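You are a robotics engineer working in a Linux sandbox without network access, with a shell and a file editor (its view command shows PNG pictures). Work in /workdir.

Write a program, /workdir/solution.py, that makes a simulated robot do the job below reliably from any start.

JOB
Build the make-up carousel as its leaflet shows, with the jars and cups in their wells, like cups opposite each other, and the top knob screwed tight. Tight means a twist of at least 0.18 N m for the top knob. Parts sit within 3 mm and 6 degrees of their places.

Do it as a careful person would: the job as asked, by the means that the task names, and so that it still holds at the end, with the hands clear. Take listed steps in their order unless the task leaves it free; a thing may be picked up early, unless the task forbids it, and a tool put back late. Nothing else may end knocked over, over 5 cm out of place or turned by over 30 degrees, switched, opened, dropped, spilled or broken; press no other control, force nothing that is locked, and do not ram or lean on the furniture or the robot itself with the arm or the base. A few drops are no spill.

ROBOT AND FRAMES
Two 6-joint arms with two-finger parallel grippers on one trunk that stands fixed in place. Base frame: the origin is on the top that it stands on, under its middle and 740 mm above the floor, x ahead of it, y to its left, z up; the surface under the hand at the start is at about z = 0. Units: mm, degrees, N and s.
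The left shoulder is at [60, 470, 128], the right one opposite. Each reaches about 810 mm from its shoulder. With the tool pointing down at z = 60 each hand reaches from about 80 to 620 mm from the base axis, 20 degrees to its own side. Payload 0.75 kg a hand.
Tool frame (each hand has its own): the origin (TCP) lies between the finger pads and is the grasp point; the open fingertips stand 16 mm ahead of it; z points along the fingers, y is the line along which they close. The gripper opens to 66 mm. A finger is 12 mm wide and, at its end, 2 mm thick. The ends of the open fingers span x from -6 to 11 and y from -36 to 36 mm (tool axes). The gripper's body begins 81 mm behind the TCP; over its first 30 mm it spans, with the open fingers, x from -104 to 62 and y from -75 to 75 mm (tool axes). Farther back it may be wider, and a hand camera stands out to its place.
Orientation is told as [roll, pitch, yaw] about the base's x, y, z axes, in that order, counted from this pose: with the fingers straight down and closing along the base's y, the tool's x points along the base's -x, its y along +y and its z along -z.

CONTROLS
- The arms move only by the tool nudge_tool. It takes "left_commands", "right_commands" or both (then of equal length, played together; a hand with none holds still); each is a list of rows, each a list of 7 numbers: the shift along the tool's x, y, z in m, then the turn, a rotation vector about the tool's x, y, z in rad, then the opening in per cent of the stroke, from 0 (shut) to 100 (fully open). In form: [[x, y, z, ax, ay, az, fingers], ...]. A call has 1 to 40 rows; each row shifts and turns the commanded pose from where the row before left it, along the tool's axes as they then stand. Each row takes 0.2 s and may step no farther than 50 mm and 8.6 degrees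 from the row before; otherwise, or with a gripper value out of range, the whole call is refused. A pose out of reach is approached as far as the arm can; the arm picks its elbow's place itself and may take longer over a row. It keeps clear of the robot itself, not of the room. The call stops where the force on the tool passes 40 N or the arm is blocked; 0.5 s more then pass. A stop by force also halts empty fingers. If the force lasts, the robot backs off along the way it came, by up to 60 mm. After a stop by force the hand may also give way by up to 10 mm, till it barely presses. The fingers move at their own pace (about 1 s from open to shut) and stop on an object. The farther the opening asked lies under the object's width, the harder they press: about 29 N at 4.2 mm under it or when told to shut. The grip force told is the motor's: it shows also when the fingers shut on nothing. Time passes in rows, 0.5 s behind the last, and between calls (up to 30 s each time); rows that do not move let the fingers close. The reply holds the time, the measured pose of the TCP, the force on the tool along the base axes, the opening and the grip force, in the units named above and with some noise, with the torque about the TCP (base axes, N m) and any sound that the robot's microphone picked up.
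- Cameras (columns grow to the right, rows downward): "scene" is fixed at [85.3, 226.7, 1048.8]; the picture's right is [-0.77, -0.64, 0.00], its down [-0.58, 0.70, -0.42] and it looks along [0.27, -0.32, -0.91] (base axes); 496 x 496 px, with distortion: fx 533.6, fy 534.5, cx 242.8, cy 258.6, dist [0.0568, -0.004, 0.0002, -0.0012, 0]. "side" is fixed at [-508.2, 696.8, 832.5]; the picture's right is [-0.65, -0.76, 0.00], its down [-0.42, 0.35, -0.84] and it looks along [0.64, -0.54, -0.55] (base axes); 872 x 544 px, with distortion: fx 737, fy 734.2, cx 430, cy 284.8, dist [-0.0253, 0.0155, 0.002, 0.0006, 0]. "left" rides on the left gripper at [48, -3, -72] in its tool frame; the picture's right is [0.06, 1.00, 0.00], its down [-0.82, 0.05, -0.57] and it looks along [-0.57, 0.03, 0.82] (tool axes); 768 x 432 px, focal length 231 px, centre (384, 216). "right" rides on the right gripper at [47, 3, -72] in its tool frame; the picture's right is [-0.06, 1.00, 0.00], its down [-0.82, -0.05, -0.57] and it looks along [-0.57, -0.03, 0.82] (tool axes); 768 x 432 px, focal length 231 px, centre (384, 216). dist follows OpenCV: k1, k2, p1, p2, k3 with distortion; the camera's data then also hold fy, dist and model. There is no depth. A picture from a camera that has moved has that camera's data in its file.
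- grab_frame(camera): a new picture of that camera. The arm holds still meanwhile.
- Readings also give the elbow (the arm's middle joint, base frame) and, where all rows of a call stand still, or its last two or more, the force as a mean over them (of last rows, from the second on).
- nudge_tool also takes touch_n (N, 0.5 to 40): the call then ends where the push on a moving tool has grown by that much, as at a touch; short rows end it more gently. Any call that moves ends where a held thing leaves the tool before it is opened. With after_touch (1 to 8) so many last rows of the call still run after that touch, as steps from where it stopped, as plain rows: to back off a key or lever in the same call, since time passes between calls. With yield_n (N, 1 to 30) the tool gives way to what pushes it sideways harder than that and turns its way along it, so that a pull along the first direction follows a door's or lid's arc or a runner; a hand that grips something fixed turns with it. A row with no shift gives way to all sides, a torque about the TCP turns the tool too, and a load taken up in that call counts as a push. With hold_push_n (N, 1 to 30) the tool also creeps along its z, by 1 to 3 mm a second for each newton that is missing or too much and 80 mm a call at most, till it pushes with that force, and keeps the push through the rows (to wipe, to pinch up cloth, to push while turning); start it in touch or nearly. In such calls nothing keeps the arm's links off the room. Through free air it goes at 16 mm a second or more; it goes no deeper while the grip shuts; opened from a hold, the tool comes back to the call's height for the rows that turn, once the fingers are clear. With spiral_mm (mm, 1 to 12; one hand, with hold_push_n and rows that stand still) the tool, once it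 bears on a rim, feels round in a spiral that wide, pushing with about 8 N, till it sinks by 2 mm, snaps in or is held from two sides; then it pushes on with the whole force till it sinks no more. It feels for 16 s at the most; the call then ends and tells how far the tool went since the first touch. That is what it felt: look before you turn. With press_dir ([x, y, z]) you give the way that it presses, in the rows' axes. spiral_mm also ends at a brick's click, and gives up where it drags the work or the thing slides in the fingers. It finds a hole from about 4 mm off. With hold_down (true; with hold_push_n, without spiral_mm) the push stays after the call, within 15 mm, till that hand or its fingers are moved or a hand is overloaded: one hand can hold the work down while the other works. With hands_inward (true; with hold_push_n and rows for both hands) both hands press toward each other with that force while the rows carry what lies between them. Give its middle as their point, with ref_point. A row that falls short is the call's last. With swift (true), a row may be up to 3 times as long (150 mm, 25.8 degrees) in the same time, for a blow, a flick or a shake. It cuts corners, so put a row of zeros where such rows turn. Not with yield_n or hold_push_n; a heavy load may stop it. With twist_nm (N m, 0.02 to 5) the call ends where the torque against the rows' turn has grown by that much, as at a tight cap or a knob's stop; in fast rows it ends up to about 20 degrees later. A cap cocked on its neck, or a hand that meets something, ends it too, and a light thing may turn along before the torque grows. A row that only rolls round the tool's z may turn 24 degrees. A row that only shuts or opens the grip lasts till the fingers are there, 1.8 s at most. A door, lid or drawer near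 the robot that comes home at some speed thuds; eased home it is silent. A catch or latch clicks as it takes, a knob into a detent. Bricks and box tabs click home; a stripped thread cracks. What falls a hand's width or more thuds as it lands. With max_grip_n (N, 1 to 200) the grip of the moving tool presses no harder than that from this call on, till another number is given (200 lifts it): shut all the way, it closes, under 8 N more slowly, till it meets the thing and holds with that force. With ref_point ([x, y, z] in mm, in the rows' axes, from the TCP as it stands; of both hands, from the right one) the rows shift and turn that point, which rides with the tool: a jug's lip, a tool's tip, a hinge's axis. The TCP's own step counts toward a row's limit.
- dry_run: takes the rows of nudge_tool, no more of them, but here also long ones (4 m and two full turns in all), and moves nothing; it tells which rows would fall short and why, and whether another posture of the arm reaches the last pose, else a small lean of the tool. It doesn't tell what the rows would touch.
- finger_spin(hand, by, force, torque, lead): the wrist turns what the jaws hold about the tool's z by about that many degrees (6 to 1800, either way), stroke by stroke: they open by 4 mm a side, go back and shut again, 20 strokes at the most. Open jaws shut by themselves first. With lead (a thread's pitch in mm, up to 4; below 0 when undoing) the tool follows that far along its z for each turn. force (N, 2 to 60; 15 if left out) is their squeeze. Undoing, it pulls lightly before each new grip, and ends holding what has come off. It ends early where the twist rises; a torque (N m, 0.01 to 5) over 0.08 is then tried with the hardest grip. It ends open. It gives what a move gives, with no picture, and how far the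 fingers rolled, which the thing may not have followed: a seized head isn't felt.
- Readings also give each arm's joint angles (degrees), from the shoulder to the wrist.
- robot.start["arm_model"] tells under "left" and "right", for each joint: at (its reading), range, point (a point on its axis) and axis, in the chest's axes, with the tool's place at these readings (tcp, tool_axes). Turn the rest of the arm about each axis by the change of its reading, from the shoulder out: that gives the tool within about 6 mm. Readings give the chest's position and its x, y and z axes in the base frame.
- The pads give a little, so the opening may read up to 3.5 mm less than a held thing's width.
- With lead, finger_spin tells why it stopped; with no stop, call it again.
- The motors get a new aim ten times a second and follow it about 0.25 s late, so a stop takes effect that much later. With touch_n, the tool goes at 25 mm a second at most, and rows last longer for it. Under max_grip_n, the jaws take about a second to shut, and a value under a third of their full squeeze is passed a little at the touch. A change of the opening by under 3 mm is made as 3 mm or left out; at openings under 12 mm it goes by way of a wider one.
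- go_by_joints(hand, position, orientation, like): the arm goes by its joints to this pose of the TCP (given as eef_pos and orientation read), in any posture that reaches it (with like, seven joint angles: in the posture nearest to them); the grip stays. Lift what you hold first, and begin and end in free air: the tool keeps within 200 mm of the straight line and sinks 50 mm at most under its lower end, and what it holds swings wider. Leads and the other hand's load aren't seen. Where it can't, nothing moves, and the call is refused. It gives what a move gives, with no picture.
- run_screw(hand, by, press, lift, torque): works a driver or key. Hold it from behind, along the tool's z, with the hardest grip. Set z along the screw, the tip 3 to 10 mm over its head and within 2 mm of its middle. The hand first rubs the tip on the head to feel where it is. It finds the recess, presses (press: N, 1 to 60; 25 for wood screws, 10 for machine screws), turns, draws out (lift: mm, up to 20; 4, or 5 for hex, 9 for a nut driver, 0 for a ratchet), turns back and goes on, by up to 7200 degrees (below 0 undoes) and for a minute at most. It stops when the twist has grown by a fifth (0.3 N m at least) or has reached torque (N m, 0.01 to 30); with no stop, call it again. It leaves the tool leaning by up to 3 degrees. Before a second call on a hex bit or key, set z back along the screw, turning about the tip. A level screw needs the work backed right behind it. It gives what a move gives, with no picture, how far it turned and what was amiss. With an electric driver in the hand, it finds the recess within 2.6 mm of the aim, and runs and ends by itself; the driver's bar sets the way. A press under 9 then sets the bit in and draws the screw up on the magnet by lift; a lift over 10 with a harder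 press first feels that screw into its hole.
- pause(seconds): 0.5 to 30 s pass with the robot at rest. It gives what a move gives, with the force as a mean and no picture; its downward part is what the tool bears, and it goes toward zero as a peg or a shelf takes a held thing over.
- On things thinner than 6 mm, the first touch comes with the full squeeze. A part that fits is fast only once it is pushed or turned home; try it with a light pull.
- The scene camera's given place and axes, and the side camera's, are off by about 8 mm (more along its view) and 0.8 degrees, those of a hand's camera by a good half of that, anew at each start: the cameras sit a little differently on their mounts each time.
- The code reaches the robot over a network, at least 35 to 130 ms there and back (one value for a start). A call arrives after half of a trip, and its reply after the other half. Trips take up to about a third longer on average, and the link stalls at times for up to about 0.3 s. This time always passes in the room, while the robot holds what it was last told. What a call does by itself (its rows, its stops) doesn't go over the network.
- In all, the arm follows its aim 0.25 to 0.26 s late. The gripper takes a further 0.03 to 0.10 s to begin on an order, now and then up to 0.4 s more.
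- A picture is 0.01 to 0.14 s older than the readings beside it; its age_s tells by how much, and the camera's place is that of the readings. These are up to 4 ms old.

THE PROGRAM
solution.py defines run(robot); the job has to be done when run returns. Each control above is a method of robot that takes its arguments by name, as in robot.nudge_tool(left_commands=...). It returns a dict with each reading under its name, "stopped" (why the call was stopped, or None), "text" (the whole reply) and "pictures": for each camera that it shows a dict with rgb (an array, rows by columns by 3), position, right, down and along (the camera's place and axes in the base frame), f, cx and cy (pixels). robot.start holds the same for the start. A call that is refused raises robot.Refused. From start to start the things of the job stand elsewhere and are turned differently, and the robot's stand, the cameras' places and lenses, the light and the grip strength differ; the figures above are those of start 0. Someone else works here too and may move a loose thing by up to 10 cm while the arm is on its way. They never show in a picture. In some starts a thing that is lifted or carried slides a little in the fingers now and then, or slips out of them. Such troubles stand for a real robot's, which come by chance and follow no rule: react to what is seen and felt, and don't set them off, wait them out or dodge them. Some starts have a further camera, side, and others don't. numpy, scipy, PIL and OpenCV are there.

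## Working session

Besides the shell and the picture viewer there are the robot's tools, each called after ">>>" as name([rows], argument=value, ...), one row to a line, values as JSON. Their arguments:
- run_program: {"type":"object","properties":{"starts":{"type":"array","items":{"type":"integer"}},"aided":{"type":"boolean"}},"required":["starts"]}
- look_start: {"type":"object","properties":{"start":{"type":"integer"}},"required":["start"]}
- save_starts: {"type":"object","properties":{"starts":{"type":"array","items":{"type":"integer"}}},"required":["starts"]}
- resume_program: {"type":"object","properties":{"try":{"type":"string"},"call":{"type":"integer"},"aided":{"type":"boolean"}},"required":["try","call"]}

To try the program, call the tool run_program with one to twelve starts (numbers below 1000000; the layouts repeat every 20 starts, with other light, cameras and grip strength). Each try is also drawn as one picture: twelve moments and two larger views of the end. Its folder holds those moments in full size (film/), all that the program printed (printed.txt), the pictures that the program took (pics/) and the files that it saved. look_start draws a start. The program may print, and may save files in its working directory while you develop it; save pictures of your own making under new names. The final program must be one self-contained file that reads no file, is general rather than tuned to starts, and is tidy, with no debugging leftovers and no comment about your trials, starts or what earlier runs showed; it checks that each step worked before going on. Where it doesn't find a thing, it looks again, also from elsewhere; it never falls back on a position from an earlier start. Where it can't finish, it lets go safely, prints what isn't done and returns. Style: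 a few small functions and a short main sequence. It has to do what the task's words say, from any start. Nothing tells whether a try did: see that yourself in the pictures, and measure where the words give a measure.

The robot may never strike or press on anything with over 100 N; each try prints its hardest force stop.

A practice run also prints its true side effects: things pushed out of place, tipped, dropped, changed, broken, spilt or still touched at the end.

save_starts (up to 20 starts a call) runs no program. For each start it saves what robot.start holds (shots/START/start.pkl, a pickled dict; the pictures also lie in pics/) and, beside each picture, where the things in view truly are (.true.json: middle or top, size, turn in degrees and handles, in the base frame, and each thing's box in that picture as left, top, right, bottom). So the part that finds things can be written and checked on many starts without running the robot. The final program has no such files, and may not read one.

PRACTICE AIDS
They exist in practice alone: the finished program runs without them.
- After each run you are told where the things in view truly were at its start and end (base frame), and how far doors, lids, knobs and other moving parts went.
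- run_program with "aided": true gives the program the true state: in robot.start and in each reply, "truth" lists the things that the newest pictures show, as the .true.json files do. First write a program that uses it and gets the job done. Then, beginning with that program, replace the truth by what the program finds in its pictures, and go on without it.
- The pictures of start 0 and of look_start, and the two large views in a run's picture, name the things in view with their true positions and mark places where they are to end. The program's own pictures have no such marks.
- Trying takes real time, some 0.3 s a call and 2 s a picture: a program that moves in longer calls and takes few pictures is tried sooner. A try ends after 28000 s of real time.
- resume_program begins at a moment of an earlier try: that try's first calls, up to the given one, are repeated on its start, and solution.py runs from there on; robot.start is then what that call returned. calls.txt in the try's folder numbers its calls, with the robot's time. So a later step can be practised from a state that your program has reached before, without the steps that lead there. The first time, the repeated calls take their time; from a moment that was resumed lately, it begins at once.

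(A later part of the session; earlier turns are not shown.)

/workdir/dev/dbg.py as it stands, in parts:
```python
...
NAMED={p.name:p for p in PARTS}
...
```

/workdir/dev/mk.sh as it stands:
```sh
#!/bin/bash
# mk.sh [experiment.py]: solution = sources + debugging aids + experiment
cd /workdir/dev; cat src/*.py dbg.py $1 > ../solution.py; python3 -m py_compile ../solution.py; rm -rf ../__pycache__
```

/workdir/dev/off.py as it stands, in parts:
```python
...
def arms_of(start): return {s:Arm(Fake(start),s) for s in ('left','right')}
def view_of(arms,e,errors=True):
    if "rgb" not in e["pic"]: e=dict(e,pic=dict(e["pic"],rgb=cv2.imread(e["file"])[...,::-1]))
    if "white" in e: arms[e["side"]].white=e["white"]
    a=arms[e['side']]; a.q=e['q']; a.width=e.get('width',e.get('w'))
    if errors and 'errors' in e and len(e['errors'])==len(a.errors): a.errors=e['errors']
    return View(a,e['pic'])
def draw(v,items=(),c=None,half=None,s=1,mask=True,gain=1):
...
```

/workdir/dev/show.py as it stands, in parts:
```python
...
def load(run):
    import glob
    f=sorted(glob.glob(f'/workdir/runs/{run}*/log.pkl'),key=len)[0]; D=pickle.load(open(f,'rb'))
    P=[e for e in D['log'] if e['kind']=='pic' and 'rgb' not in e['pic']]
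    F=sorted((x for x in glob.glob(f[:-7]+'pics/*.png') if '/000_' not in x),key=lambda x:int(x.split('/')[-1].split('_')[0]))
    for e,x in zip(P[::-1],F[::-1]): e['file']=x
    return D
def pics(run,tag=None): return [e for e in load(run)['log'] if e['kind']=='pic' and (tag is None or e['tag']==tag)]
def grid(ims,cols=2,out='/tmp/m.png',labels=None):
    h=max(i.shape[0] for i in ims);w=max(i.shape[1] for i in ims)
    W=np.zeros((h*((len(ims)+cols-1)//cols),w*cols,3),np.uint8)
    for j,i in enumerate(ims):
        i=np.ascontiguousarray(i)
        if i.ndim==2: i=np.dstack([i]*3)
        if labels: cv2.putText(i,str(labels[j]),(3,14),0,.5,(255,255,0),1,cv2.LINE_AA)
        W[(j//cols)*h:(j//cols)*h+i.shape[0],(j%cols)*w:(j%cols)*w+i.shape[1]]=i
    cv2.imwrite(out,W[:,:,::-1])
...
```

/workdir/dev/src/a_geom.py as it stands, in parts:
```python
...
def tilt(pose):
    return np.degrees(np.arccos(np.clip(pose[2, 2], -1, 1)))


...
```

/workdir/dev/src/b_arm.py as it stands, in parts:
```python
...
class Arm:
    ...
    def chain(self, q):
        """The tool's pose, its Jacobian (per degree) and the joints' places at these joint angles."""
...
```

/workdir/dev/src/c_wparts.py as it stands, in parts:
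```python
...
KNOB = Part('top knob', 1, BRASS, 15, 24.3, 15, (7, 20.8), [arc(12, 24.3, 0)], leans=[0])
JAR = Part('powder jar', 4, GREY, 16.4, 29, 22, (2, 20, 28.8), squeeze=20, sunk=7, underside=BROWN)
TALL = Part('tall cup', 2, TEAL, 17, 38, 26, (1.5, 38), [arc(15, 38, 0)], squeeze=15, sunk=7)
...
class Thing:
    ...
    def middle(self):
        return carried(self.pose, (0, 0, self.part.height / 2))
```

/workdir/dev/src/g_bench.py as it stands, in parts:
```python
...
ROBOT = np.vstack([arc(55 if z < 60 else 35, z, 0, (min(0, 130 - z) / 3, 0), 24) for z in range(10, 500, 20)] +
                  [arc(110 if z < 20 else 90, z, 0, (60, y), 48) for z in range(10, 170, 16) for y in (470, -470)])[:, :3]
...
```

```bash
cd /workdir/dev; cat src/h_handle.py src/i_job.py
```

```text
# ---------------------------------------------------------------- handling a part

APPROACH = 45       # the height from which the hand comes down on a part


def gape(part, grasp):
    return np.clip(54, part.span(grasp) + 14, part.span(grasp) + 24)


def takes(bench, thing, leans):
    """The ways to take hold of the thing: score, arm and grasp (the tool's pose in the thing's frame)."""
    obstacles, ways = bench.obstacles(thing), []
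    for arm, grasp in itertools.product(bench.arms, thing.part.grasps(leans)):
        cost = tilt(grasp @ DOWN) / 10 + norm(thing.pose[:3, 3] - arm.pivots[0]) / 500
        grasps, opening = [spin(turn) @ grasp for turn in thing.part.spins], gape(thing.part, grasp)
        ways.append(best((ease(arm, [thing.pose @ grasp, raised(thing.pose @ grasp, APPROACH)], opening, obstacles) - cost, arm, grasp)
                         for grasp in grasps))
    return sorted(filter(None, ways), key=lambda way: -way[0])


def transfer(ways, part, paths, obstacles):
    """The best plan to take a part in one of the ways and bring it along one of the paths (lists of its poses):
    score, arm, grasp, the path's number and the part's turn about its own axis."""
    plan = None
    for score, arm, grasp in ways:
        if plan is None or plan[0] < score - 1:
            plan = best([plan] + [(score + ease(arm, [pose @ spin(turn) @ grasp for pose in path], part.span(grasp) + 6, obstacles),
                                   arm, grasp, number, turn) for number, path in enumerate(paths) for turn in part.turns])
    return plan


def sight(view, thing):
    """Measures anew where a thing rests; tells whether the view shows it there."""
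    level = tilt(thing.pose) < 1 and not isinstance(thing.part, Disc)
    spread = [4, 4, .2 if thing.part is DIVIDER and level else 1.5] + ([.5, .5, 4] if level else [4, 4, 4])
    fit = best_fit([view], thing.part, thing.pose, spread)
    if fit.support > .5 and fit.seen > .3:
        thing.pose = upright(fit.pose, fit.pose[2, 3]) if level else fit.pose
        return True
    return False


def grasp_thing(bench, arm, thing, grasp):
    """Comes down on the thing, watching it, and shuts the fingers on it."""
    part = thing.part
    arm.opening = gape(part, grasp)
    bench.reach(arm, raised(thing.pose @ grasp, APPROACH))
    if not sight(arm.look(), thing):
        raise Trouble(f'the {part.name} is no longer there')
    arm.move(raised(thing.pose @ grasp, 25), 20)
    arm.settle(raised(thing.pose @ grasp, 14), 1.2)
    if not sight(arm.look(), thing):
        raise Trouble(f'the {part.name} is no longer there')
    arm.move(thing.pose @ grasp, 5)
    arm.grip(0, part.squeeze)
    if not arm.grips(part.span(grasp)):
        raise Trouble(f'the fingers did not get the {part.name}')


def pick(bench, arm, thing, grasp):
    grasp_thing(bench, arm, thing, grasp)
    arm.hold(thing, grasp)
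    bench.loose.remove(thing)
    arm.move(raised(arm.pose, 25), 8)


def sight_held(arm):
    """Measures how the part sits in the fingers. Gives the view, less what the part hides."""
    view, guess = arm.look(), arm.pose @ arm.held
    fit = likeliest([best_fit([view], arm.part, raised(guess, -slide), [2, 2, 2, 3, 3, 3], [np.r_[3 * arm.pose[:3, 0], 0, 0, 0]])
                     for slide in (0, 4, 8, 12)], guess)
    if not arm.grips():
        raise Trouble(f'the {arm.part.name} has slipped')
    if fit.support > .5:
        arm.held = inv(arm.pose) @ fit.pose
    view.cover(carried(arm.pose @ arm.held, arm.part.surface()))
    return view


def release(arm, rise):
    """Lets go and lifts the hand. Gives the thing as it was left."""
    thing = Thing(arm.part, arm.pose @ arm.held)
    arm.grip(arm.width + 9)
    arm.hold(None)
    arm.move(raised(arm.pose, rise), 15)
    return thing


def set_down(bench, arm, goal):
    """Puts what the arm holds on the table."""
    bench.reach(arm, raised(goal, 12) @ inv(arm.held))
    sight_held(arm)
    arm.move(raised(goal, 5) @ inv(arm.held), 4)
    arm.press = arm.part.weight
    arm.move(raised(goal, -1.5) @ inv(arm.held), 3)
    arm.press = 0
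    thing = release(arm, APPROACH + 10)
    thing.pose = frame((*(thing.pose - goal)[:2, 3], 0)) @ goal
    bench.loose.append(thing)
    if not sight(arm.look(), thing):
        raise Trouble(f'the {thing.part.name} does not rest where it was put')


def open_places(bench, part, but):
    """A few roomy places, far apart, to put the part down on."""
    places, space = bench.spots(part, part.radius + 25, but)
    chosen = []
    for place in places[np.argsort(norm(places - [340, 0, 0], axis=1) / 8 - np.minimum(space, part.radius + 60))]:
        if len(chosen) < 6 and all(norm(place - other) > 100 for other in chosen):
            chosen.append(place)
    return [frame(place) for place in chosen]


def onto_table(bench, thing, ways):
    """The best arm, grasp and goal to put the thing on an open place, or None: upright if a hand can do that,
    else on its side, if possible so that it can be stood up from there."""
    part, places = thing.part, open_places(bench, thing.part, thing)
    standing = [place @ spin(yaw) for place in places for yaw in range(0, 180, 45)]
    lying = [place @ part.resting((0, 90, 0), yaw) for place in places for yaw in range(0, 360, 45) if tilt(thing.pose) > 30]
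    handy = [goal for goal in lying if any(score > -10 for score, _, _ in takes(bench, Thing(part, goal), (-45, 45)))]
    for goals in standing, handy, lying:
        if plan := transfer(ways, part, [[goal, raised(goal, APPROACH)] for goal in goals], bench.obstacles(thing)):
            _, arm, grasp, number, turn = plan
            return arm, grasp, goals[number] @ spin(turn)


def rearrange(bench, thing):
    """Moves a thing that cannot be built in from where it is; if no hand can get at it, one of its neighbours instead."""
    def distance(other):
        return -1 if other is thing else norm(other.surface() - thing.middle(), axis=1).min()

    for other in sorted(bench.loose, key=distance):
        if distance(other) < 100 and (plan := onto_table(bench, other, takes(bench, other, range(-150, 151, 15)))):
            arm, grasp, goal = plan
            pick(bench, arm, other, grasp)
            return set_down(bench, arm, goal)
    raise Trouble(f'no hand can get at the {thing.part.name}')


# ---------------------------------------------------------------- the steps of the leaflet

SITE = (160, 3)         # where both arms reach all round the carousel
PRESS = 3               # a part is aimed this much under its seat
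TIGHT = 2.2             # degrees by which the wrist trails its command at a twist of 0.3 N m


def heights(*values):
    return [frame((0, 0, value)) for value in values]


def around(radius, first, count):
    return [spin(first + 360 / count * i) @ frame((radius, 0, 4)) for i in range(count)]


def descent(entry, end=-PRESS):
    """The way onto the post or into a well that begins this high over the seat."""
    return heights(entry + 5, max(entry - 11, end), end)


# A divider goes in outer end first; the ring slides the last of its way, as the post meets the hand; the knob gets a first turn.
SLOTTING = [frame((0, 0, up), (0, pitch, 0)) for up, pitch in ((29, 14), (17, 14), (11, 9), (4, 3), (-PRESS, 0))]
STROKE = [spin(0), spin(-85), spin(-170)]
# The parts in their order, their seats on the uppermost disc so far, and the way into a seat.
LEAFLET = [(RING, heights(14), descent(152, 64)),
           (LARGE, heights(24), descent(142, 0)),
           (DIVIDER, around(49.7, 0, 4), SLOTTING),
           (JAR, around(56, 45, 4), descent(5.4)),
           (SLEEVE, heights(62), descent(80)),
           (SMALL, heights(78), descent(64)),
           (TALL, around(43, 45, 2), descent(6.3)),
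           (LOW, around(43, 135, 2), descent(6.3)),
           (COLLAR, heights(42), descent(22)),
           (KNOB, heights(58), heights(11) + [raised(turn, -PRESS) for turn in STROKE])]


def loose_one(bench, part):
    """The nearest such part; after failures, one of the others."""
    things = sorted((thing for thing in bench.loose if thing.part is part), key=lambda thing: norm(thing.pose[:2, 3] - SITE))
    if not things:
        raise Trouble(f'no {part.name} is to be seen')
    return things[bench.failures // 2 % len(things)]


def haul(foot, places, arm, grasp):
    """The foot's pose on the first of the places to which the arm can bring it."""
    q = arm.solve(foot.pose @ grasp)
    least = q[1] if arm.torques(q, FOOT.weight)[1] > STRENGTH else BACKMOST
    swing = bearing(foot.pose[:3, 0]) - bearing(foot.pose[:3, 3] - arm.pivots[0])
    for place, turn in itertools.product(places, (0, 40, -40, 80, -80)):
        goal = frame(place, (0, 0, swing + turn + bearing(place - arm.pivots[0])))
        if (posture := arm.solve(goal @ grasp)) is not None and posture[1] >= least:
            return goal
    return foot.pose


def stand_foot(bench):
    """Brings the foot to a place with room for the whole carousel: each arm in turn takes it as near as it can."""
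    for _ in range(6):
        foot = loose_one(bench, FOOT)
        site = min(bench.spots(FOOT, LARGE.radius + 5, foot)[0], key=lambda place: norm(place[:2] - SITE))
        if norm(site - foot.pose[:3, 3]) < 15:
            bench.loose.remove(foot)
            bench.built.append(Thing(FOOT, upright(foot.pose, site[2])))
            return
        places = sorted(bench.spots(FOOT, FOOT.radius + 10, foot)[0], key=lambda place: norm(place - site))[:150]
        plans = [(score, arm, grasp, haul(foot, places, arm, grasp)) for score, arm, grasp in takes(bench, foot, (0, 12, 24))]
        plan = best((score - norm(goal[:3, 3] - site) / 4, arm, grasp, goal) for score, arm, grasp, goal in plans)
        if plan is None:
            break
        _, arm, grasp, goal = plan
        pick(bench, arm, foot, grasp)
        set_down(bench, arm, goal)
    raise Trouble('the foot cannot be brought to a free place')


def turning(bench, thing, grasp, turns):
    """The best arm and grasp to take a built thing through these turns, after their score."""
    obstacles, opening = bench.obstacles(thing), thing.part.width + 12
    tools = [[thing.pose @ turn @ spin(start) @ grasp for turn in turns] for start in range(0, 360, 10)]
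    plan = best((ease(arm, way + [raised(way[-1], APPROACH)], opening, obstacles), arm, inv(thing.pose) @ way[0])
                for arm in bench.arms for way in tools)
    if plan is None:
        raise Trouble(f'no hand can turn the {thing.part.name}')
    return plan


def turn_tier(bench, angle):
    tier = bench.base
    _, arm, grasp = turning(bench, tier, *tier.part.grasps([0]), [spin(0), spin(angle / 2), spin(angle)])
    arm.opening = tier.part.width + 14
    bench.reach(arm, raised(tier.pose @ grasp, 100))
    if not bench.sight_base(arm.look()):
        raise Trouble('the carousel is no longer there')
    arm.move(raised(tier.pose @ grasp, 25), 20)
    arm.settle(raised(tier.pose @ grasp, 15), 1)
    arm.move(tier.pose @ grasp, 5)
    arm.grip(0)
    bench.shift(tier.pose @ spin(angle), bench.upper())
    arm.move(tier.pose @ grasp)
    arm.grip(tier.part.width + 12)
    arm.move(raised(arm.pose, 100), 15)
    if not bench.sight_base(arm.look()):
        raise Trouble('the tier did not turn as meant')


def plan_seating(bench, thing, seats, way):
    """The best plan to bring the thing into one of the seats; the large tier is turned if that brings a seat to hand."""
    ways, base, plans = takes(bench, thing, thing.part.leans), bench.base.pose, []
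    for angle in (0, 45, -45, 90, -90) if ways and thing.part in (DIVIDER, JAR) else [0]:
        bench.shift(base @ spin(angle), bench.upper())
        plan = transfer(ways, thing.part, [[bench.base.pose @ seat @ step for step in way] for seat in seats], bench.obstacles(thing))
        bench.shift(base, bench.upper())
        plans.append(plan and (plan[0] - 4 * (angle != 0), angle, *plan[1:]))
        if plan and plan[0] > ways[0][0] - 5:
            break
    return best(plans)


def insert(bench, arm, seat, way, turn):
    """Takes the held part along the way into its seat; where it is held up, it is lifted and tried a little aside."""
    def tool(step):
        return bench.base.pose @ seat @ step @ spin(turn) @ inv(arm.held)

    def lower(steps):
        for step in steps:
            arm.move(tool(step), 3 if norm(gap(tool(step), arm.pose)[:3]) < 25 else 7)
            if gap(arm.pose, tool(step))[2] > 7:
                break
        return gap(arm.pose, tool(steps[-1]))[2] < PRESS + min(way[0][2, 3] / 3.4, 9)

    bench.reach(arm, raised(tool(way[0]), 7))
    for aside in (0, 0), (0, 0), (1.5, 0), (-1.5, 0), (0, 1.5), (0, -1.5):
        if not bench.sight_base(sight_held(arm)) and not isinstance(arm.part, Disc):
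            raise Trouble('the carousel is no longer there')
        steps = [frame((*aside, 0)) @ step for step in way]
        arm.settle(tool(steps[0]), .5)
        if lower(steps[1:]):
            return
        arm.move(raised(tool(steps[0]), 7), 6)
    raise Trouble(f'the {arm.part.name} does not go into its place')


def book(bench, thing, seats):
    """Books the thing as built in if it is in one of the seats; tells whether it is."""
    for seat in seats:
        miss = gap(thing.pose, bench.base.pose @ seat)
        if norm(miss[:2]) < 3 and miss[2] < 3 and tilt(thing.pose) < 6:
            bench.built.append(Thing(thing.part, upright(thing.pose, thing.pose[2, 3] - miss[2])))
            return True
    return False


def check_seat(bench, arm, part, seat):
    """Looks from two sides whether the part is in its seat, and books it as built in or as loose."""
    views = [arm.look()]
    if not isinstance(part, Disc):
        bench.sight_base(views[0])
    for turn in 35, -70:
        arm.move(raised(nudged(arm.pose, turn * YAW), max(0, 170 - arm.pose[2, 3])))
        views.append(arm.look())
        fit = best_fit(views, part, bench.base.pose @ seat, [2, 2, 3, 5, 5, 4])
        if fit.support > .5 and book(bench, Thing(part, fit.pose), [seat]):
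            return True
    if fit.support < .5:
        raise Trouble(f'the {part.name} is not in its place')
    bench.loose.append(Thing(part, fit.pose))
    return False


def build_in(bench, part, seats, way):
    """Fetches one such part and puts it into a free one of the seats, unless it has fallen into one."""
    seats = [seat for seat in seats if all(norm((bench.base.pose @ seat - thing.pose)[:3, 3]) > 6 for thing in bench.built)]
    for _ in range(9):
        thing = loose_one(bench, part)
        if book(bench, thing, seats):
            return bench.loose.remove(thing)
        plan = plan_seating(bench, thing, seats, way)
        if plan is None or plan[0] < -25:
            rearrange(bench, thing)
            continue
        _, angle, arm, grasp, number, turn = plan
        if angle:
            turn_tier(bench, angle)
        if isinstance(part, Disc):
            bench.reach(arm, bench.base.pose @ seats[number] @ way[0] @ spin(turn) @ grasp)
            if not bench.sight_base(arm.look()):
                raise Trouble('the carousel is no longer there')
        pick(bench, arm, thing, grasp)
        insert(bench, arm, seats[number], way, turn)
        release(arm, max(55, (way[0] - way[-1])[2, 3] + 10))
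        if check_seat(bench, arm, part, seats[number]):
            return
    raise Trouble(f'the {part.name} could not be built in')


def stroke(arm, tool, press):
    """Grips the knob, turns it clockwise while bearing down so that the foot stays, and lets go.
    Gives the most by which the wrist trailed, a measure of the twist."""
    arm.settle(tool, 1)
    arm.synchronise(arm.aim)
    arm.grip(0)
    if not arm.grips(KNOB.width):
        raise Trouble('the fingers did not get the top knob')
    q, arm.press = arm.q, press
    roll = np.eye(6)[5] * -np.sign(arm.chain(q)[1][5, 5])
    command, turned, end, most = arm.slack(q)[0], 0, 165, 0
    while turned < end and most < TIGHT:
        angles = turned + (np.array([5, 10, 15]) if most < .8 else np.array([4]))
        arm.play([command + roll * angle for angle in (*angles, angles[-1], angles[-1])])
        turned = angles[-1]
        most = max(most, turned + (command - arm.q) @ roll)
        if most > 1.2:
            end = min(end, turned + 60)
    arm.press = 0
    arm.play([arm.slack(np.where(roll, arm.q, q))[0]] * 3)
    arm.grip(KNOB.width + 10)
    return most


def tighten(bench):
    """Screws the knob down stroke by stroke, till it sits on the collar and bears the twist."""
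    knob, hard = bench.built[-1], 0
    _, arm, grasp = turning(bench, knob, pointing((0, 0, 20), 0), STROKE)
    arm.opening = KNOB.width + 10
    bench.reach(arm, raised(knob.pose @ grasp, APPROACH))
    bench.sight_base(arm.look())
    for _ in range(24):
        if not sight(arm.look(), knob):
            raise Trouble('the top knob is not on the post')
        lag = stroke(arm, knob.pose @ grasp, 7 + 2 * hard)
        hard += lag > 1.2
        if lag >= TIGHT or hard > 2:
            break
    arm.move(raised(arm.pose, APPROACH), 15)
    view = arm.look()
    if lag < .8 * TIGHT or not (bench.sight_base(view) and sight(view, knob)) or (knob.pose - bench.base.pose)[2, 3] > 53.5:
        raise Trouble('the top knob is not tight')


# ---------------------------------------------------------------- the job

def let_go(bench):
    """Puts down whatever is held, and takes both hands clear."""
    for arm in bench.arms:
        arm.press = 0
        arm.synchronise()
        if arm.part and arm.grips():
            plan = onto_table(bench, Thing(arm.part, arm.source), [(0, arm, inv(arm.held))])
            set_down(bench, arm, plan[2] if plan else arm.source)
        if arm.opening == 0:
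            arm.grip(arm.width + 12)
            arm.hold(None)
    for arm in sorted(bench.arms, key=lambda arm: abs(arm.pose[1, 3])):
        bench.park(arm)


def persist(bench, step, *details):
    """Does a step; when it fails, clears the hands, looks the table over and tries it another way."""
    for bench.failures in range(8):
        try:
            if bench.failures or not complete(bench.loose + bench.built):
                let_go(bench)
                survey(bench, np.roll([0, 45, -45], bench.failures // 2))
            step(bench, *details)
            for arm in bench.arms:
                arm.shunned.clear()
            return
        except Trouble as trouble:
            print(f'Trouble: {trouble}.')
            for arm in bench.arms:
                arm.shunned.append(arm.pose)
    raise Trouble


def run(robot):
    bench = Bench(robot)
    try:
        persist(bench, stand_foot)
        for part, seats, way in LEAFLET:
            for _ in seats:
                persist(bench, build_in, part, seats, way)
        persist(bench, tighten)
        print('The carousel is built and its knob is tight.')
    except Trouble:
        built = [thing.part for thing in bench.built]
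        print('Not done:', *(f'{part.name},' for part in PARTS if built.count(part) < part.count), 'tightening the knob.')
    for _ in range(3):
        with contextlib.suppress(Trouble):
            return let_go(bench)
```

```bash
cd /workdir/dev; cat dbg.py; cat e31.py; cat e32.py; cat mv.py; python3 mv.py 030_start8 168 181; tail -30 ../runs/030_start8/printed.txt
```

```text
import pickle, json, time, traceback
np.set_printoptions(suppress=True,precision=1,linewidth=200)
TWIST=[0]; LOG=[]; TAG=['']; CALLS=[0]; CHECK=[]; NOTES=[]; CLOCK=[0]; FITS=[]
def fmt(x):
    if isinstance(x,(float,np.floating)): return '%.2f'%x
    if isinstance(x,np.ndarray): return '['+' '.join('%.1f'%v for v in x.ravel())+']'
    return str(x)
def say(*a): print(*map(fmt,a),flush=True)
def note(*a): NOTES.append('%d#%d '%(CLOCK[0],CALLS[0])+' '.join(map(fmt,a))); say('!!',NOTES[-1])
class Counted:
    def __init__(s,robot): s.robot=robot; s.start=robot.start; s.Refused=robot.Refused
    def __getattr__(s,n):
        def call(**k):
            CALLS[0]+=1; r=getattr(s.robot,n)(**k); CLOCK[0]=r.get('time',CLOCK[0])
            for l in r.get('text','').split('\n'):
                if any(w in l.lower() for w in ('sound','thud','click','crack')): note('heard',TAG[0],l[:90])
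            return r
        return call
def snap(self):
    r=self.robot.grab_frame(camera=self.side); pic=r['pictures'][self.side]
    LOG.append(dict(kind='pic',side=self.side,tag=TAG[0],pic={k:v for k,v in pic.items() if k!='rgb'},call=CALLS[0],q=self.q,width=self.width,errors=self.errors.copy(),white=self.white.copy(),part=self.part and self.part.name,held=self.held,time=self.reply['time'],truth=r.get('truth'),fits=[]))
    v=View(self,pic); v.entry=LOG[-1]; return v
Arm.look=snap
def truth(start,name):
    out={}
    for c in ['scene','side','left','right']:
        try: d=json.load(open(f'/workdir/shots/{start%20}/pics/000_{c}.true.json'))
        except Exception: continue
        for t in d['things']:
            if t['name']==name: out[tuple(t['centre'])]=t
    return list(out.values())
class Fake:
    def __init__(s,start): s.start=start
    def go_by_joints(s,**k): return s.start
    class Refused(Exception): pass
def wrap(name,owner=None):
    def deco(g):
        f=getattr(owner,name) if owner else globals()[name]
        h=lambda *a,**k: g(f,*a,**k)
        setattr(owner,name,h) if owner else globals().__setitem__(name,h)
    return deco
@wrap('play',Arm)
def _(f,self,commands,**k):
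    q0=self.q
    try: f(self,commands,**k)
    finally: TWIST[0]=max(TWIST[0],abs(self.reply[self.side+'_ft_torque'][2])) if TAG[0]=='stroke' else 0; LOG.append(dict(kind='move',side=self.side,tag=TAG[0],call=CALLS[0],q0=q0,commands=np.array(commands),q=self.q,time=self.reply['time'],part=self.part and self.part.name,width=self.width,force=self.reply[self.side+'_contact_force']))
@wrap('__init__',Fit)
def _(f,self,views,part,guess,*a,**k):
    f(self,views,part,guess,*a,**k); self.guess=guess; FITS[:]=[self]
@wrap('best_fit')
def _(f,views,part,guess,*a,**k):
    r=f(views,part,guess,*a,**k); r.guess=guess; FITS[:]=[r]; return r
@wrap('likeliest')
def _(f,fits,guess):
    r=f(fits,guess); r.guess=guess; FITS[:]=[r]; return r
def told(what):
    r=FITS[0]; say('  ',what,'#%d'%getattr(r.view,'entry',{}).get('call',0),gap(r.pose,r.guess),r.support,r.seen)
    if hasattr(r.view,'entry'): r.view.entry['fits'].append(dict(what=what,part=r.part.name,guess=r.guess,pose=r.pose,support=r.support,seen=r.seen))
@wrap('sight')
def _(f,*a): r=f(*a); told('sight'); return r
@wrap('sight_base',Bench)
def _(f,*a): r=f(*a); told('base'); return r
@wrap('sight_held')
def _(f,arm):
    r=f(arm); told('held %.1f'%arm.width); d=gap(FITS[0].pose,FITS[0].guess)
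    if norm(d[:3])>2.5 or norm(d[3:])>5 or FITS[0].support<.5: note('held',arm.part.name,d,FITS[0].support)
    return r
@wrap('check_seat')
def _(f,*a):
    try: r=f(*a)
    finally: told('seated')
    if not r: note('misplaced',a[2].name,gap(FITS[0].pose,FITS[0].guess))
    return r
@wrap('settle',Arm)
def _(f,arm,goal,within):
    n=CALLS[0]; f(arm,goal,within); say('   settle',CALLS[0]-n,gap(arm.pose,goal)[:3])
@wrap('move',Arm)
def _(f,arm,goal,pace=30):
    f(arm,goal,pace)
    if pace<8 and pace!=6: say('   move',gap(arm.pose,goal)[:3],np.array(arm.reply[arm.side+'_contact_force']))
@wrap('grip',Arm)
def _(f,arm,opening,*a):
    f(arm,opening,*a)
    if not opening: say('   grip',arm.width,arm.reply[arm.side+'_grasp_force'])
@wrap('pick')
def _(f,bench,arm,thing,grasp):
    TAG[0]='pick '+thing.part.name; t=thing.pose@grasp; say(' pick',thing.part.name,arm.side,thing.pose[:3,3],'tilt',tilt(thing.pose),'lean',tilt(grasp@DOWN),'yaw',bearing(-t[:,0]),'t',CLOCK[0]); f(bench,arm,thing,grasp); TAG[0]='carry '+thing.part.name
@wrap('insert')
def _(f,bench,arm,seat,way,turn):
    part=arm.part; TAG[0]='insert '+part.name; t=bench.base.pose@seat@spin(turn)@inv(arm.held); say(' insert',(bench.base.pose@seat)[:3,3],'yaw',bearing(-t[:,0])); n=len(LOG)
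    try: f(bench,arm,seat,way,turn)
    finally:
        n=sum(e['kind']=='pic' for e in LOG[n:])
        if n>1: note(part.name,'x%d'%n)
    TAG[0]='placed '+part.name
@wrap('plan_seating')
def _(f,bench,thing,*a):
    t=time.process_time(); r=f(bench,thing,*a); say(' plan',thing.part.name,r and r[0],r and r[1],'cpu',time.process_time()-t); return r
@wrap('turn_tier')
def _(f,bench,angle): TAG[0]='turn'; say(' turn',angle); f(bench,angle)
@wrap('rearrange')
def _(f,bench,thing): note('rearrange',thing.part.name,thing.pose[:3,3],tilt(thing.pose)); f(bench,thing)
@wrap('set_down')
def _(f,bench,arm,goal): TAG[0]='set down'; say(' set down',goal[:3,3]); return f(bench,arm,goal)
@wrap('stroke')
def _(f,*a): TAG[0]='stroke'; r=f(*a); say(' stroke',r,a[1][2,3],'ft',TWIST[0]); TWIST[0]=0; return r
@wrap('calibrate')
def _(f,arms,S):
    r=f(arms,S); say('calibrated',len(S),r[1])
    for e in LOG:
        if e['kind']=='pic': e['errors']=arms[e['side']=='right'].errors
    return r
@wrap('survey')
def _(f,bench,yaws):
    TAG[0]='survey'; n=len(LOG); f(bench,yaws); n=sum(e['kind']=='pic' for e in LOG[n:])
    say('survey',n,'pictures',*bench.mat,*['%s(%d,%d,%.0f%s)'%(t.part.name.split()[-1 if t.part in(KNOB,SLEEVE,FOOT,RING,JAR) else 0][:3],*t.pose[:3,3],'/%d'%tilt(t.pose) if tilt(t.pose)>1 else '') for t in bench.loose])
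    if len(bench.loose+bench.built)<19 or n not in (14,26): note('survey',n,'lacks',*[p.name for p in PARTS if p.count>sum(t.part is p for t in bench.loose+bench.built)])
@wrap('__init__',Trouble)
def _(f,self,*a):
    f(self,*a)
    if a: note(TAG[0]+':',a[0][:110])
def state(b): return dict(call=CALLS[0],mat=b.mat,fixtures=b.fixtures,loose=[(t.part.name,t.pose) for t in b.loose],built=[(t.part.name,t.pose) for t in b.built],arms=[{k:np.copy(getattr(a,k)) for k in ('errors','bias','white','opening')} for a in b.arms])
NAMED={p.name:p for p in PARTS}
def restore(b,S):
    b.mat,b.fixtures=S['mat'],S['fixtures']; b.loose,b.built=([Thing(NAMED[n],p) for n,p in S[k]] for k in ('loose','built'))
    for a,d in zip(b.arms,S['arms']): a.__dict__.update(d)
RESUME=None
@wrap('persist')
def _(f,bench,step,*a):
    CHECK.append(state(bench))
    if RESUME and len(CHECK)<=RESUME[1]: return
    if RESUME and len(CHECK)==RESUME[1]+1:
        restore(bench,RESUME[0]['check'][RESUME[1]]); CALLS[0]=RESUME[0]['check'][RESUME[1]]['call']; CHECK[:]=RESUME[0]['check'][:RESUME[1]+1]
        for arm in bench.arms: arm.robot=RESUME[2]; arm.read(RESUME[2].start); arm.synchronise()
    say('STEP',len(CHECK)-1,a[0].name if a else '','call',CALLS[0],'t',CLOCK[0]); return f(bench,step,*a)
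def resume(run_name,step):
    global RESUME
    RESUME=[pickle.load(open(f'/workdir/runs/{run_name}/log.pkl','rb')),step]
@wrap('run')
def _(f,robot):
    robot=Counted(robot); start=robot.start
    if RESUME: RESUME.append(robot); start=RESUME[0]['start']; robot=Fake(start)
    try: f(robot)
    except Exception: traceback.print_exc(limit=-6,file=__import__('sys').stdout)
    finally:
        pickle.dump(dict(per=14,start=start,log=LOG,check=CHECK,notes=NOTES),open('log.pkl','wb'))
        print('\n'*3+'.'*1200+'\nSUMMARY t',CLOCK[0],'cpu',round(time.process_time()),'steps',len(CHECK)); print('\n'.join(NOTES)[-1500:])
# practice only: things are let fall on purpose, to exercise the recovery
RNG=[None]; LEFT=[None]; DROPPED={}; P_DROP=.33
@wrap('pick')
def _(f,bench,arm,thing,grasp):
    if RNG[0] is None: RNG[0]=np.random.default_rng(int(abs(arm.zero).sum()*1000+abs(arm.mount).sum()*1e4)+SEED)
    key=len(CHECK); LEFT[0]=None
    f(bench,arm,thing,grasp)
    if key not in DROPPED: DROPPED[key]=1; LEFT[0]=1+int(RNG[0].exponential(11)) if RNG[0].random()<P_DROP else None
SEED=1
@wrap('play',Arm)
def _(f,self,commands,**k):
    if self.part and LEFT[0] is not None and self.opening==0:
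        if LEFT[0]<len(commands):
            n=LEFT[0]; LEFT[0]=None; f(self,commands[:n+1],**k); note('DROP',self.part.name,(self.pose@self.held)[:3,3])
            self.opening=self.width+8; f(self,[commands[n]]*4); self.hold(None); self.synchronise(); raise Trouble('dropped')
        LEFT[0]-=len(commands)
    f(self,commands,**k)
# practice only: cups and knob are turned over on purpose, to get pictures of them
def run2(robot):
    bench=Bench(robot); survey(bench,[0,45]); CHECK.append(state(bench)); first=list(bench.loose)
    for part,n in ((TALL,3),(LOW,3),(KNOB,3),(TALL,1),(LOW,1),(JAR,1)):
        try:
            t=min((t for t in first if t.part is part),key=lambda t:tilt(t.pose)); first.remove(t); t.pose=t.pose@part.resting((0,180,0))
            for _ in range(n):
                if tilt(t.pose)>30: rearrange(bench,t); t=bench.loose[-1]
            note('put',part.name,t.pose[:3,3],tilt(t.pose))
        except Exception as e: traceback.print_exc(limit=-1,file=__import__('sys').stdout); let_go(bench)
    CHECK.append(state(bench))
    for yaw in (0,45,-45): survey(bench,[yaw])
def run(robot):
    robot=Counted(robot)
    try: run2(robot)
    except Exception: traceback.print_exc(limit=-6,file=__import__('sys').stdout)
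    finally:
        pickle.dump(dict(per=14,start=robot.start,log=LOG,check=CHECK,notes=NOTES),open('log.pkl','wb'))
        print('\n'*3+'.'*1200+'\nSUMMARY t',CLOCK[0]); print('\n'.join(NOTES)[-1500:])
"""mv.py run first last: the logged moves"""
import sys
from off import *
D=load(sys.argv[1]); A=arms_of(D['start']); a0,a1=map(int,sys.argv[2:4])
np.set_printoptions(precision=2)
f2=lambda x:' '.join('%6.2f'%v for v in x)
for e in D['log']:
    if a0<=e['call']<=a1:
        a=A[e['side']]
        if e['kind']=='pic': a.errors=e['errors']; print(e['call'],'pic'); continue
        a.part=NAMED.get(e['part']); C=e['commands']; m,b=a.slack(e['q'])
        print(e['call'],len(C),'q',f2(e['q']),'| dq',f2(e['q']-e['q0']),'| last-need',f2(C[-1]-m),'| lead',f2(C[max(-2,-len(C))]-m),'band1 %.2f'%b[1],a.true_pose(e['q'])[:3,3].round(1))
168 8 q  80.78  49.40  55.34 -39.89  85.47 -71.06 | dq  -0.02  -1.92  -1.45   0.19   2.50  -2.03 | last-need  -0.02   0.01   0.33  -0.00  -0.19  -0.11 | lead  -0.03  -0.87  -0.05   0.07  -0.01  -0.27 band1 0.89 [271.4 -35.7  49.7]
170 47 q  95.24  52.73  38.68 -42.66  91.60  95.28 | dq  14.46   3.33 -16.66  -2.77   6.13 166.34 | last-need   0.12   0.36  -0.09   0.13   0.04   0.66 | lead   0.22   1.27   0.29   0.02  -0.14   0.82 band1 0.92 [ 143.1 -105.6  108.1]
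172 8 q  95.19  52.67  39.43 -42.54  90.73  96.88 | dq  -0.08  -0.13   0.86   0.14  -0.93   1.18 | last-need   0.22   3.68   6.33  -0.18  -6.42   6.39 | lead   0.24   4.60   6.71  -0.17  -6.60   6.55 band1 0.92 [ 143.3 -106.5  104.5]
173 pic
174 23 q  95.19  52.67  39.43 -42.54  90.73  96.88 | dq   0.00   0.00   0.00   0.00   0.00   0.00 | last-need   0.33   3.89   7.56  -0.45  -7.79   6.98 | lead   0.34   4.81   7.94  -0.47  -7.97   7.14 band1 0.92 [ 148.  -105.6  105. ]
176 5 q  95.23  52.72  39.00 -42.52  90.96  96.14 | dq   0.05   0.14  -0.64   0.04   0.41  -1.03 | last-need   0.23  -0.03   0.64  -0.13  -0.14  -0.20 | lead   0.30  -0.01   0.53  -0.05   0.02  -0.36 band1 0.92 [ 147.5 -106.   106.7]
178 8 q  95.02  52.69  40.60 -42.71  89.81  96.98 | dq  -0.17  -0.04   1.47  -0.20  -1.14   0.84 | last-need   0.49   3.34   6.04  -0.21  -6.28   6.26 | lead   0.54   4.26   6.42  -0.33  -6.46   6.42 band1 0.92 [ 150.1 -105.3   99.1]
179 pic
180 22 q  95.04  52.84  40.05 -42.99  90.96  95.75 | dq   0.01   0.15  -0.55  -0.29   1.15  -1.22 | last-need   0.61   3.44   7.79  -0.19  -8.72   8.16 | lead   0.63   4.36   8.17  -0.21  -8.90   8.32 band1 0.92 [ 150.9 -102.9  101.3]
181 31 q  95.04  52.84  40.05 -42.99  90.96  95.75 | dq   0.00   0.00   0.00   0.00   0.00   0.00 | last-need   0.61   3.98   8.07  -0.24  -9.27   8.72 | lead   0.62   4.89   8.45  -0.24  -9.45   8.88 band1 0.92 [ 150.9 -102.9  101.3]
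    ~~~~~~~~~~~^^^^^^^^^^^^^^^^^^^^^^^
  File "solution.py", line 235, in follow
    self.play(commands + commands[-1:] * dwell + [middle])
    ~~~~~~~~~^^^^^^^^^^^^^^^^^^^^^^^^^^^^^^^^^^^^^^^^^^^^^
  File "solution.py", line 1450, in <lambda>
    h=lambda *a,**k: g(f,*a,**k)
                     ~^^^^^^^^^^
  File "solution.py", line 1456, in _
    try: f(self,commands,**k)
         ~^^^^^^^^^^^^^^^^^^^
  File "solution.py", line 208, in play
    self.order(self.robot.nudge_tool, **{self.side + '_commands': rows[first:first + 40]}, **options)
    ~~~~~~~~~~^^^^^^^^^^^^^^^^^^^^^^^^^^^^^^^^^^^^^^^^^^^^^^^^^^^^^^^^^^^^^^^^^^^^^^^^^^^^^^^^^^^^^^^
  File "solution.py", line 155, in order
    raise Trouble(f'the {self.side} arm refused: {refusal}') from None
<run_path>.Trouble: the left arm refused: row 1 steps farther than a row can; nothing moved



................................................................................................................................................................................................................................................................................................................................................................................................................................................................................................................................................................................................................................................................................................................................................................................................................................................................................................................................................................................................................................................................................................................................................................................................................................................
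SUMMARY t 426.7
153#74 rearrange tall cup [284.6 -121.6 46.0] 180.00
222#94 rearrange tall cup [235.6 -97.6 16.3] 89.95
273#114 put tall cup [198.2 -196.5 -0.9] 0.00
273#114 rearrange low cup [302.4 -211.1 34.0] 180.00
322#135 rearrange low cup [315.2 -113.4 23.5] 85.25
371#155 put low cup [297.0 -222.5 7.0] 0.00
371#155 rearrange top knob [285.8 -30.3 32.3] 180.00
416#174 set down: the left arm refused: row 1 steps farther than a row can; nothing moved
426#181 set down: the left arm refused: row 1 steps farther than a row can; nothing moved
```

```bash
cd /workdir/runs/030_start8; ls; sed -n 168,182p calls.txt | cut -c1-400; grep -n -A25 "rearrange top knob" printed.txt | head -60 | cut -c1-200; ls pics | tail -8
```

```text
calls.txt
film
film.png
log.pkl
pics
printed.txt
solution.py
168 404.1 s nudge_tool
169 413.1 s nudge_tool
170 415.1 s nudge_tool
171 416.0 s go_by_joints
172 416.8 s nudge_tool
173 417.0 s grab_frame
174 418.1 s go_by_joints
175 421.4 s nudge_tool
176 422.3 s go_by_joints
177 423.2 s nudge_tool
178 423.4 s grab_frame
179 426.7 s nudge_tool
54:!! 371#155 rearrange top knob [285.8 -30.3 32.3] 180.00
55- pick top knob left [285.8 -30.3 32.3] tilt 180.00 lean 135.00 yaw -160.00 t 371.00
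56-   sight #162 [-0.5 -0.5 -0.0 -0.3 -1.2 -0.0] 0.76 1.00
57-   settle 1 [-0.6 -0.9 2.2]
58-   sight #165 [0.1 -0.2 -2.0 -0.4 3.1 -0.0] 0.57 1.00
59-   move [-1.1 0.1 0.2] [1.2 -1.8 -1.5]
60-   grip 28.30 33.60
61- set down [140.8 -105.0 14.7]
62-   held 28.3 #173 [0.2 0.2 -0.3 0.0 0.1 0.6] 0.89 0.58
63-!! 416#174 set down: the left arm refused: row 1 steps farther than a row can; nothing moved
64-Traceback (most recent call last):
65-  File "solution.py", line 155, in order
66-    raise Trouble(f'the {self.side} arm refused: {refusal}') from None
67-<run_path>.Trouble: the left arm refused: row 1 steps farther than a row can; nothing moved
68- set down [140.8 -105.0 14.7]
69-   held 28.3 #179 [0.1 -0.1 -0.0 0.0 0.0 0.5] 0.86 0.58
70-   move [5.1 2.3 71.9] [0.1 -1.7 -0.3]
71-!! 426#181 set down: the left arm refused: row 1 steps farther than a row can; nothing moved
72-Traceback (most recent call last):
73-  File "solution.py", line 238, in move
74-    self.follow(self.line(goal, pace))
75-    ~~~~~~~~~~~^^^^^^^^^^^^^^^^^^^^^^^
76-  File "solution.py", line 235, in follow
77-    self.play(commands + commands[-1:] * dwell + [middle])
78-    ~~~~~~~~~^^^^^^^^^^^^^^^^^^^^^^^^^^^^^^^^^^^^^^^^^^^^^
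79-  File "solution.py", line 1450, in <lambda>
--
102:371#155 rearrange top knob [285.8 -30.3 32.3] 180.00
103-416#174 set down: the left arm refused: row 1 steps farther than a row can; nothing moved
104-426#181 set down: the left arm refused: row 1 steps farther than a row can; nothing moved
194_left.json
194_left.png
197_left.json
197_left.png
206_left.json
206_left.png
213_left.json
213_left.png
```

```bash
cd /workdir/dev; ./mk.sh; cat off.py; cat > t48.py <<'E'
from off import *
import glob,os
tree=KDTree(ROBOT)
for run in ['030_start8']+[os.path.basename(p) for p in sorted(glob.glob('../runs/026_*')+glob.glob('../runs/028_*'))]:
    D=load(run); A=arms_of(D['start']); out=[]
    for e in D['log']:
        if e['kind']=='move':
            a=A[e['side']]; piv=a.chain(e['q'])[2]
            d=tree.query(np.linspace(piv[2],piv[4],8))[0]
            out.append((round(d.min()),int(d.argmin()),e['call'],e['side'],round(e['q'][0]),np.round(abs(e['commands'][-1]-e['q']).max(),1), piv[4].round()))
    out.sort(key=lambda o:o[0]); print(run,out[:2])
E
python3 t48.py
```

```text
"""offline use of the sources"""
import glob
from scipy.optimize import least_squares
from show import load,grid,zoom
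for f in sorted(glob.glob('/workdir/dev/src/*.py')): exec(compile(open(f).read(),f,'exec'))
exec(open('/workdir/dev/dbg.py').read())
def arms_of(start): return {s:Arm(Fake(start),s) for s in ('left','right')}
def view_of(arms,e,errors=True):
    if "rgb" not in e["pic"]: e=dict(e,pic=dict(e["pic"],rgb=cv2.imread(e["file"])[...,::-1]))
    if "white" in e: arms[e["side"]].white=e["white"]
    a=arms[e['side']]; a.q=e['q']; a.width=e.get('width',e.get('w'))
    if errors and 'errors' in e and len(e['errors'])==len(a.errors): a.errors=e['errors']
    return View(a,e['pic'])
def draw(v,items=(),c=None,half=None,s=1,mask=True,gain=1):
    im=np.clip(v.rgb*gain,0,255).astype(np.uint8)
    if c is None: c,half=(384,216),(384,216)
    elif len(c)==3: c=v.project(np.array(c,float))
    hx,hy=(half,half) if np.isscalar(half) else half
    if mask: im[cv2.morphologyEx(v.free,cv2.MORPH_GRADIENT,np.ones((2,2)))>0]=(0,255,0)
    im=zoom(im,c,half,s)
    for (o,T),col in zip(items,itertools.cycle([(255,0,0),(0,255,255),(255,255,0),(255,0,255)])):
        for u in (v.project(carried(T,o[:,:3]))-[c[0]-hx,c[1]-hy])*s:
            if abs(u).max()<5000: cv2.circle(im,tuple(int(x) for x in np.round(u*8)),7,col,-1,cv2.LINE_AA,3)
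    return im
class Kinematic:
    """robot stand-in: follows commands exactly, shows the start pictures"""
    class Refused(Exception): pass
    def __init__(s,n):
        s.start=pickle.load(open(f'/workdir/shots/{n}/start.pkl','rb')); s.r=dict(s.start); s.a=arms_of(s.start); s.T={k:a.reading for k,a in s.a.items()}; s.q={k:a.q for k,a in s.a.items()}; s.calls=0
    def put(s,k,T):
        a=s.a[k]; a.limits=np.array(s.start['arm_model'][k]['range'])[JOINTS].T; q=a.nearest(T,s.q[k])
        if norm(gap(T,a.chain(q)[0]))>1: print('cannot follow',k,T[:3,3],q)
        s.T[k]=T; s.q[k]=q; q=q+(q-a.slack(q)[0]); T=a.chain(q)[0]
        s.r=dict(s.r); s.r[k+'_eef_pos']=T[:3,3]; s.r[k+'_orientation']=Rotation.from_matrix((T@DOWN)[:3,:3]).as_euler('xyz',degrees=True); s.r[k+'_joint angles']=list(np.insert(q,2,0))
    def go_by_joints(s,hand,position,orientation,like):
        s.put(hand,frame(position,Rotation.from_euler('xyz',orientation,degrees=True).as_rotvec(degrees=True))@DOWN); return s.r
    def nudge_tool(s,left_commands=None,right_commands=None,**kw):
        s.calls+=1
        for k,rows in (('left',left_commands),('right',right_commands)):
            for r in rows or []:
                assert norm(r[:3])<.05 and np.degrees(norm(r[3:6]))<8.6 or not any(r[:5]) and abs(np.degrees(r[5]))<24,r
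                s.put(k,s.T[k]@frame(np.array(r[:3])*1000,np.degrees(r[3:6]))); s.r['time']+=.2
        s.r['time']+=.5
        for k,rows in (('left',left_commands),('right',right_commands)):
            if rows: s.r[k+'_grip_width']=rows[-1][6]*.66
        return s.r
    def finger_spin(s,**k): return dict(s.r,stopped='x',text='')
    def grab_frame(s,camera): return dict(pictures={camera:s.start['pictures'][camera]})
def measure(V,model,x,reaches=(6,4,2,1.5,1.5),faint=.03):
    """multi-view fit of model(x)->outline in world coordinates"""
    x=np.array(x,float); I=np.eye(4)
    for reach in reaches:
        O=model(x); obs=[]
        for v in V:
            n,d,st=v.edges(O,I,reach); ok=st>faint; obs.append((v,ok,n[ok],(v.project(O[:,:3])+d[:,None]*n)[ok]))
        def res(x):
            O=model(x); return np.concatenate([((v.project(O[ok,:3])-m)*n).sum(1) for v,ok,n,m in obs])
        o=least_squares(res,x,loss='cauchy',f_scale=max(.3,reach/5)); x=o.x
    return x,np.median(abs(o.fun)).round(2),len(o.fun)
def line(a,b,sign,count=12):
    a,b=np.array(a,float),np.array(b,float); t=(np.arange(count)+.5)/count
    return np.c_[a+t[:,None]*(b-a),np.tile((b-a)/norm(b-a),(count,1)),np.full(count,sign)]
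def mosaic(V,z=20,res=.8,xr=(60,600),yr=(-560,520)):
    X,Y=np.meshgrid(np.arange(xr[1],xr[0],-res),np.arange(yr[1],yr[0],-res),indexing='ij'); P=np.stack([X,Y,X*0+z],-1)
    best=np.zeros(X.shape); out=np.zeros(P.shape,np.uint8)
    for v in V:
        u=v.project(P); d=P-v.pose[:3,3]; w=(-d[...,2]/norm(d,axis=2))**3/norm(d,axis=2)*v.shows(u); m=w>best
        out[m]=np.clip(v.sample(u),0,255)[m]; best=np.maximum(best,w)
    for x in range(100,xr[1],100): out[int((xr[1]-x)/res),::6]=(255,0,0); cv2.putText(out,str(x),(0,int((xr[1]-x)/res)),0,.4,(255,255,0))
    for y in range(-500,yr[1],100): out[::6,int((yr[1]-y)/res)]=(255,0,0); cv2.putText(out,str(y),(int((yr[1]-y)/res),12),0,.4,(255,255,0))
    return out
030_start8 [(24, 5, 170, 'left', 95, np.float64(1.2), array([   7., -102.,  255.])), (24, 5, 172, 'left', 95, np.float64(6.4), array([   8., -102.,  251.]))]
026_start10 [(127, 7, 366, 'left', 89, np.float64(0.8), array([ 65.,  93., 351.])), (149, 7, 361, 'left', 83, np.float64(0.6), array([103., 126., 242.]))]
026_start11 [(95, 7, 500, 'left', 93, np.float64(1.0), array([ 37.,  74., 351.])), (103, 7, 449, 'left', 87, np.float64(0.8), array([ 80.,  75., 250.]))]
026_start12 [(140, 7, 560, 'left', 87, np.float64(0.9), array([ 77., 101., 348.])), (143, 6, 747, 'right', 73, np.float64(0.5), array([ 125., -262.,  230.]))]
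026_start14 [(216, 0, 58, 'left', 43, np.float64(2.4), array([453., 105., 408.])), (218, 0, 52, 'left', 33, np.float64(2.8), array([496., 189., 440.]))]
026_start15 [(114, 7, 378, 'left', 91, np.float64(0.9), array([ 51.,  88., 352.])), (114, 7, 565, 'left', 92, np.float64(0.8), array([ 50.,  90., 352.]))]
026_start17 [(173, 5, 95, 'left', 79, np.float64(1.2), array([159., -35., 331.])), (173, 5, 96, 'left', 79, np.float64(1.9), array([159., -35., 333.]))]
026_start19 [(104, 7, 487, 'left', 92, np.float64(0.8), array([ 43.,  82., 348.])), (115, 7, 347, 'left', 91, np.float64(0.8), array([ 55.,  85., 351.]))]
026_start22 [(107, 7, 511, 'left', 92, np.float64(0.8), array([ 49.,  75., 358.])), (120, 7, 656, 'left', 85, np.float64(0.8), array([ 95.,  80., 261.]))]
026_start27 [(113, 7, 359, 'right', 90, np.float64(0.8), array([  58., -109.,  267.])), (113, 7, 360, 'right', 88, np.float64(0.9), array([ 72., -95., 268.]))]
026_start33 [(125, 7, 467, 'left', 90, np.float64(1.0), array([ 60.,  96., 348.])), (126, 7, 426, 'left', 90, np.float64(1.0), array([ 62.,  96., 347.]))]
026_start4 [(100, 7, 386, 'right', 91, np.float64(0.6), array([ 51., -96., 270.])), (102, 7, 387, 'right', 89, np.float64(0.7), array([ 66., -83., 271.]))]
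026_start8 [(116, 7, 431, 'left', 91, np.float64(0.7), array([ 56.,  83., 356.])), (123, 7, 650, 'right', 86, np.float64(0.8), array([ 92., -45., 327.]))]
028_start14 [(132, 6, 1442, 'right', 85, np.float64(1.0), array([106.,  15., 332.])), (132, 6, 1443, 'right', 84, np.float64(1.1), array([107.,  15., 332.]))]
028_start17 [(175, 6, 292, 'right', 82, np.float64(1.0), array([130.,  10., 415.])), (176, 6, 203, 'right', 82, np.float64(1.0), array([131.,   8., 416.]))]
028_start33 [(130, 6, 99, 'left', 84, np.float64(1.1), array([111., -47., 322.])), (131, 6, 100, 'left', 84, np.float64(2.0), array([111., -48., 324.]))]
028_start4 [(181, 6, 17, 'left', 81, np.float64(0.9), array([136.,  -8., 418.])), (181, 6, 36, 'right', 81, np.float64(1.4), array([136.,  10., 418.]))]
```

```bash
cd /workdir/dev; cat > t49.py <<'E'
from off import *
import sys
ims=[]
for run in ['030_start10','030_start8']:
    D=load(run); A=arms_of(D['start'])
    for e in D['log']:
        if e['kind']=='pic':
            for f in e['fits']:
                if f['what']=='sight' and f['part'] in('tall cup','low cup','top knob','powder jar'):
                    v=view_of(A,e); p=NAMED[f['part']]
                    im=draw(v,[],Thing(p,f['pose']).middle(),60,2,mask=False)
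                    cv2.putText(im,'%s %d t%d %.2f'%(run[-2:],e['call'],tilt(f['pose']),f['support']),(2,14),0,.5,(255,255,0))
                    ims.append(im)
print(len(ims))
cv2.imwrite('/tmp/m.png',grid(ims[:48],8)[...,::-1]) if False else None
rows=[np.hstack((ims[i:i+8]+[ims[0]*0]*8)[:8]) for i in range(0,len(ims),8)]
cv2.imwrite('/tmp/m.png',np.vstack(rows)[...,::-1])
E
python3 t49.py
```

```text
41
```

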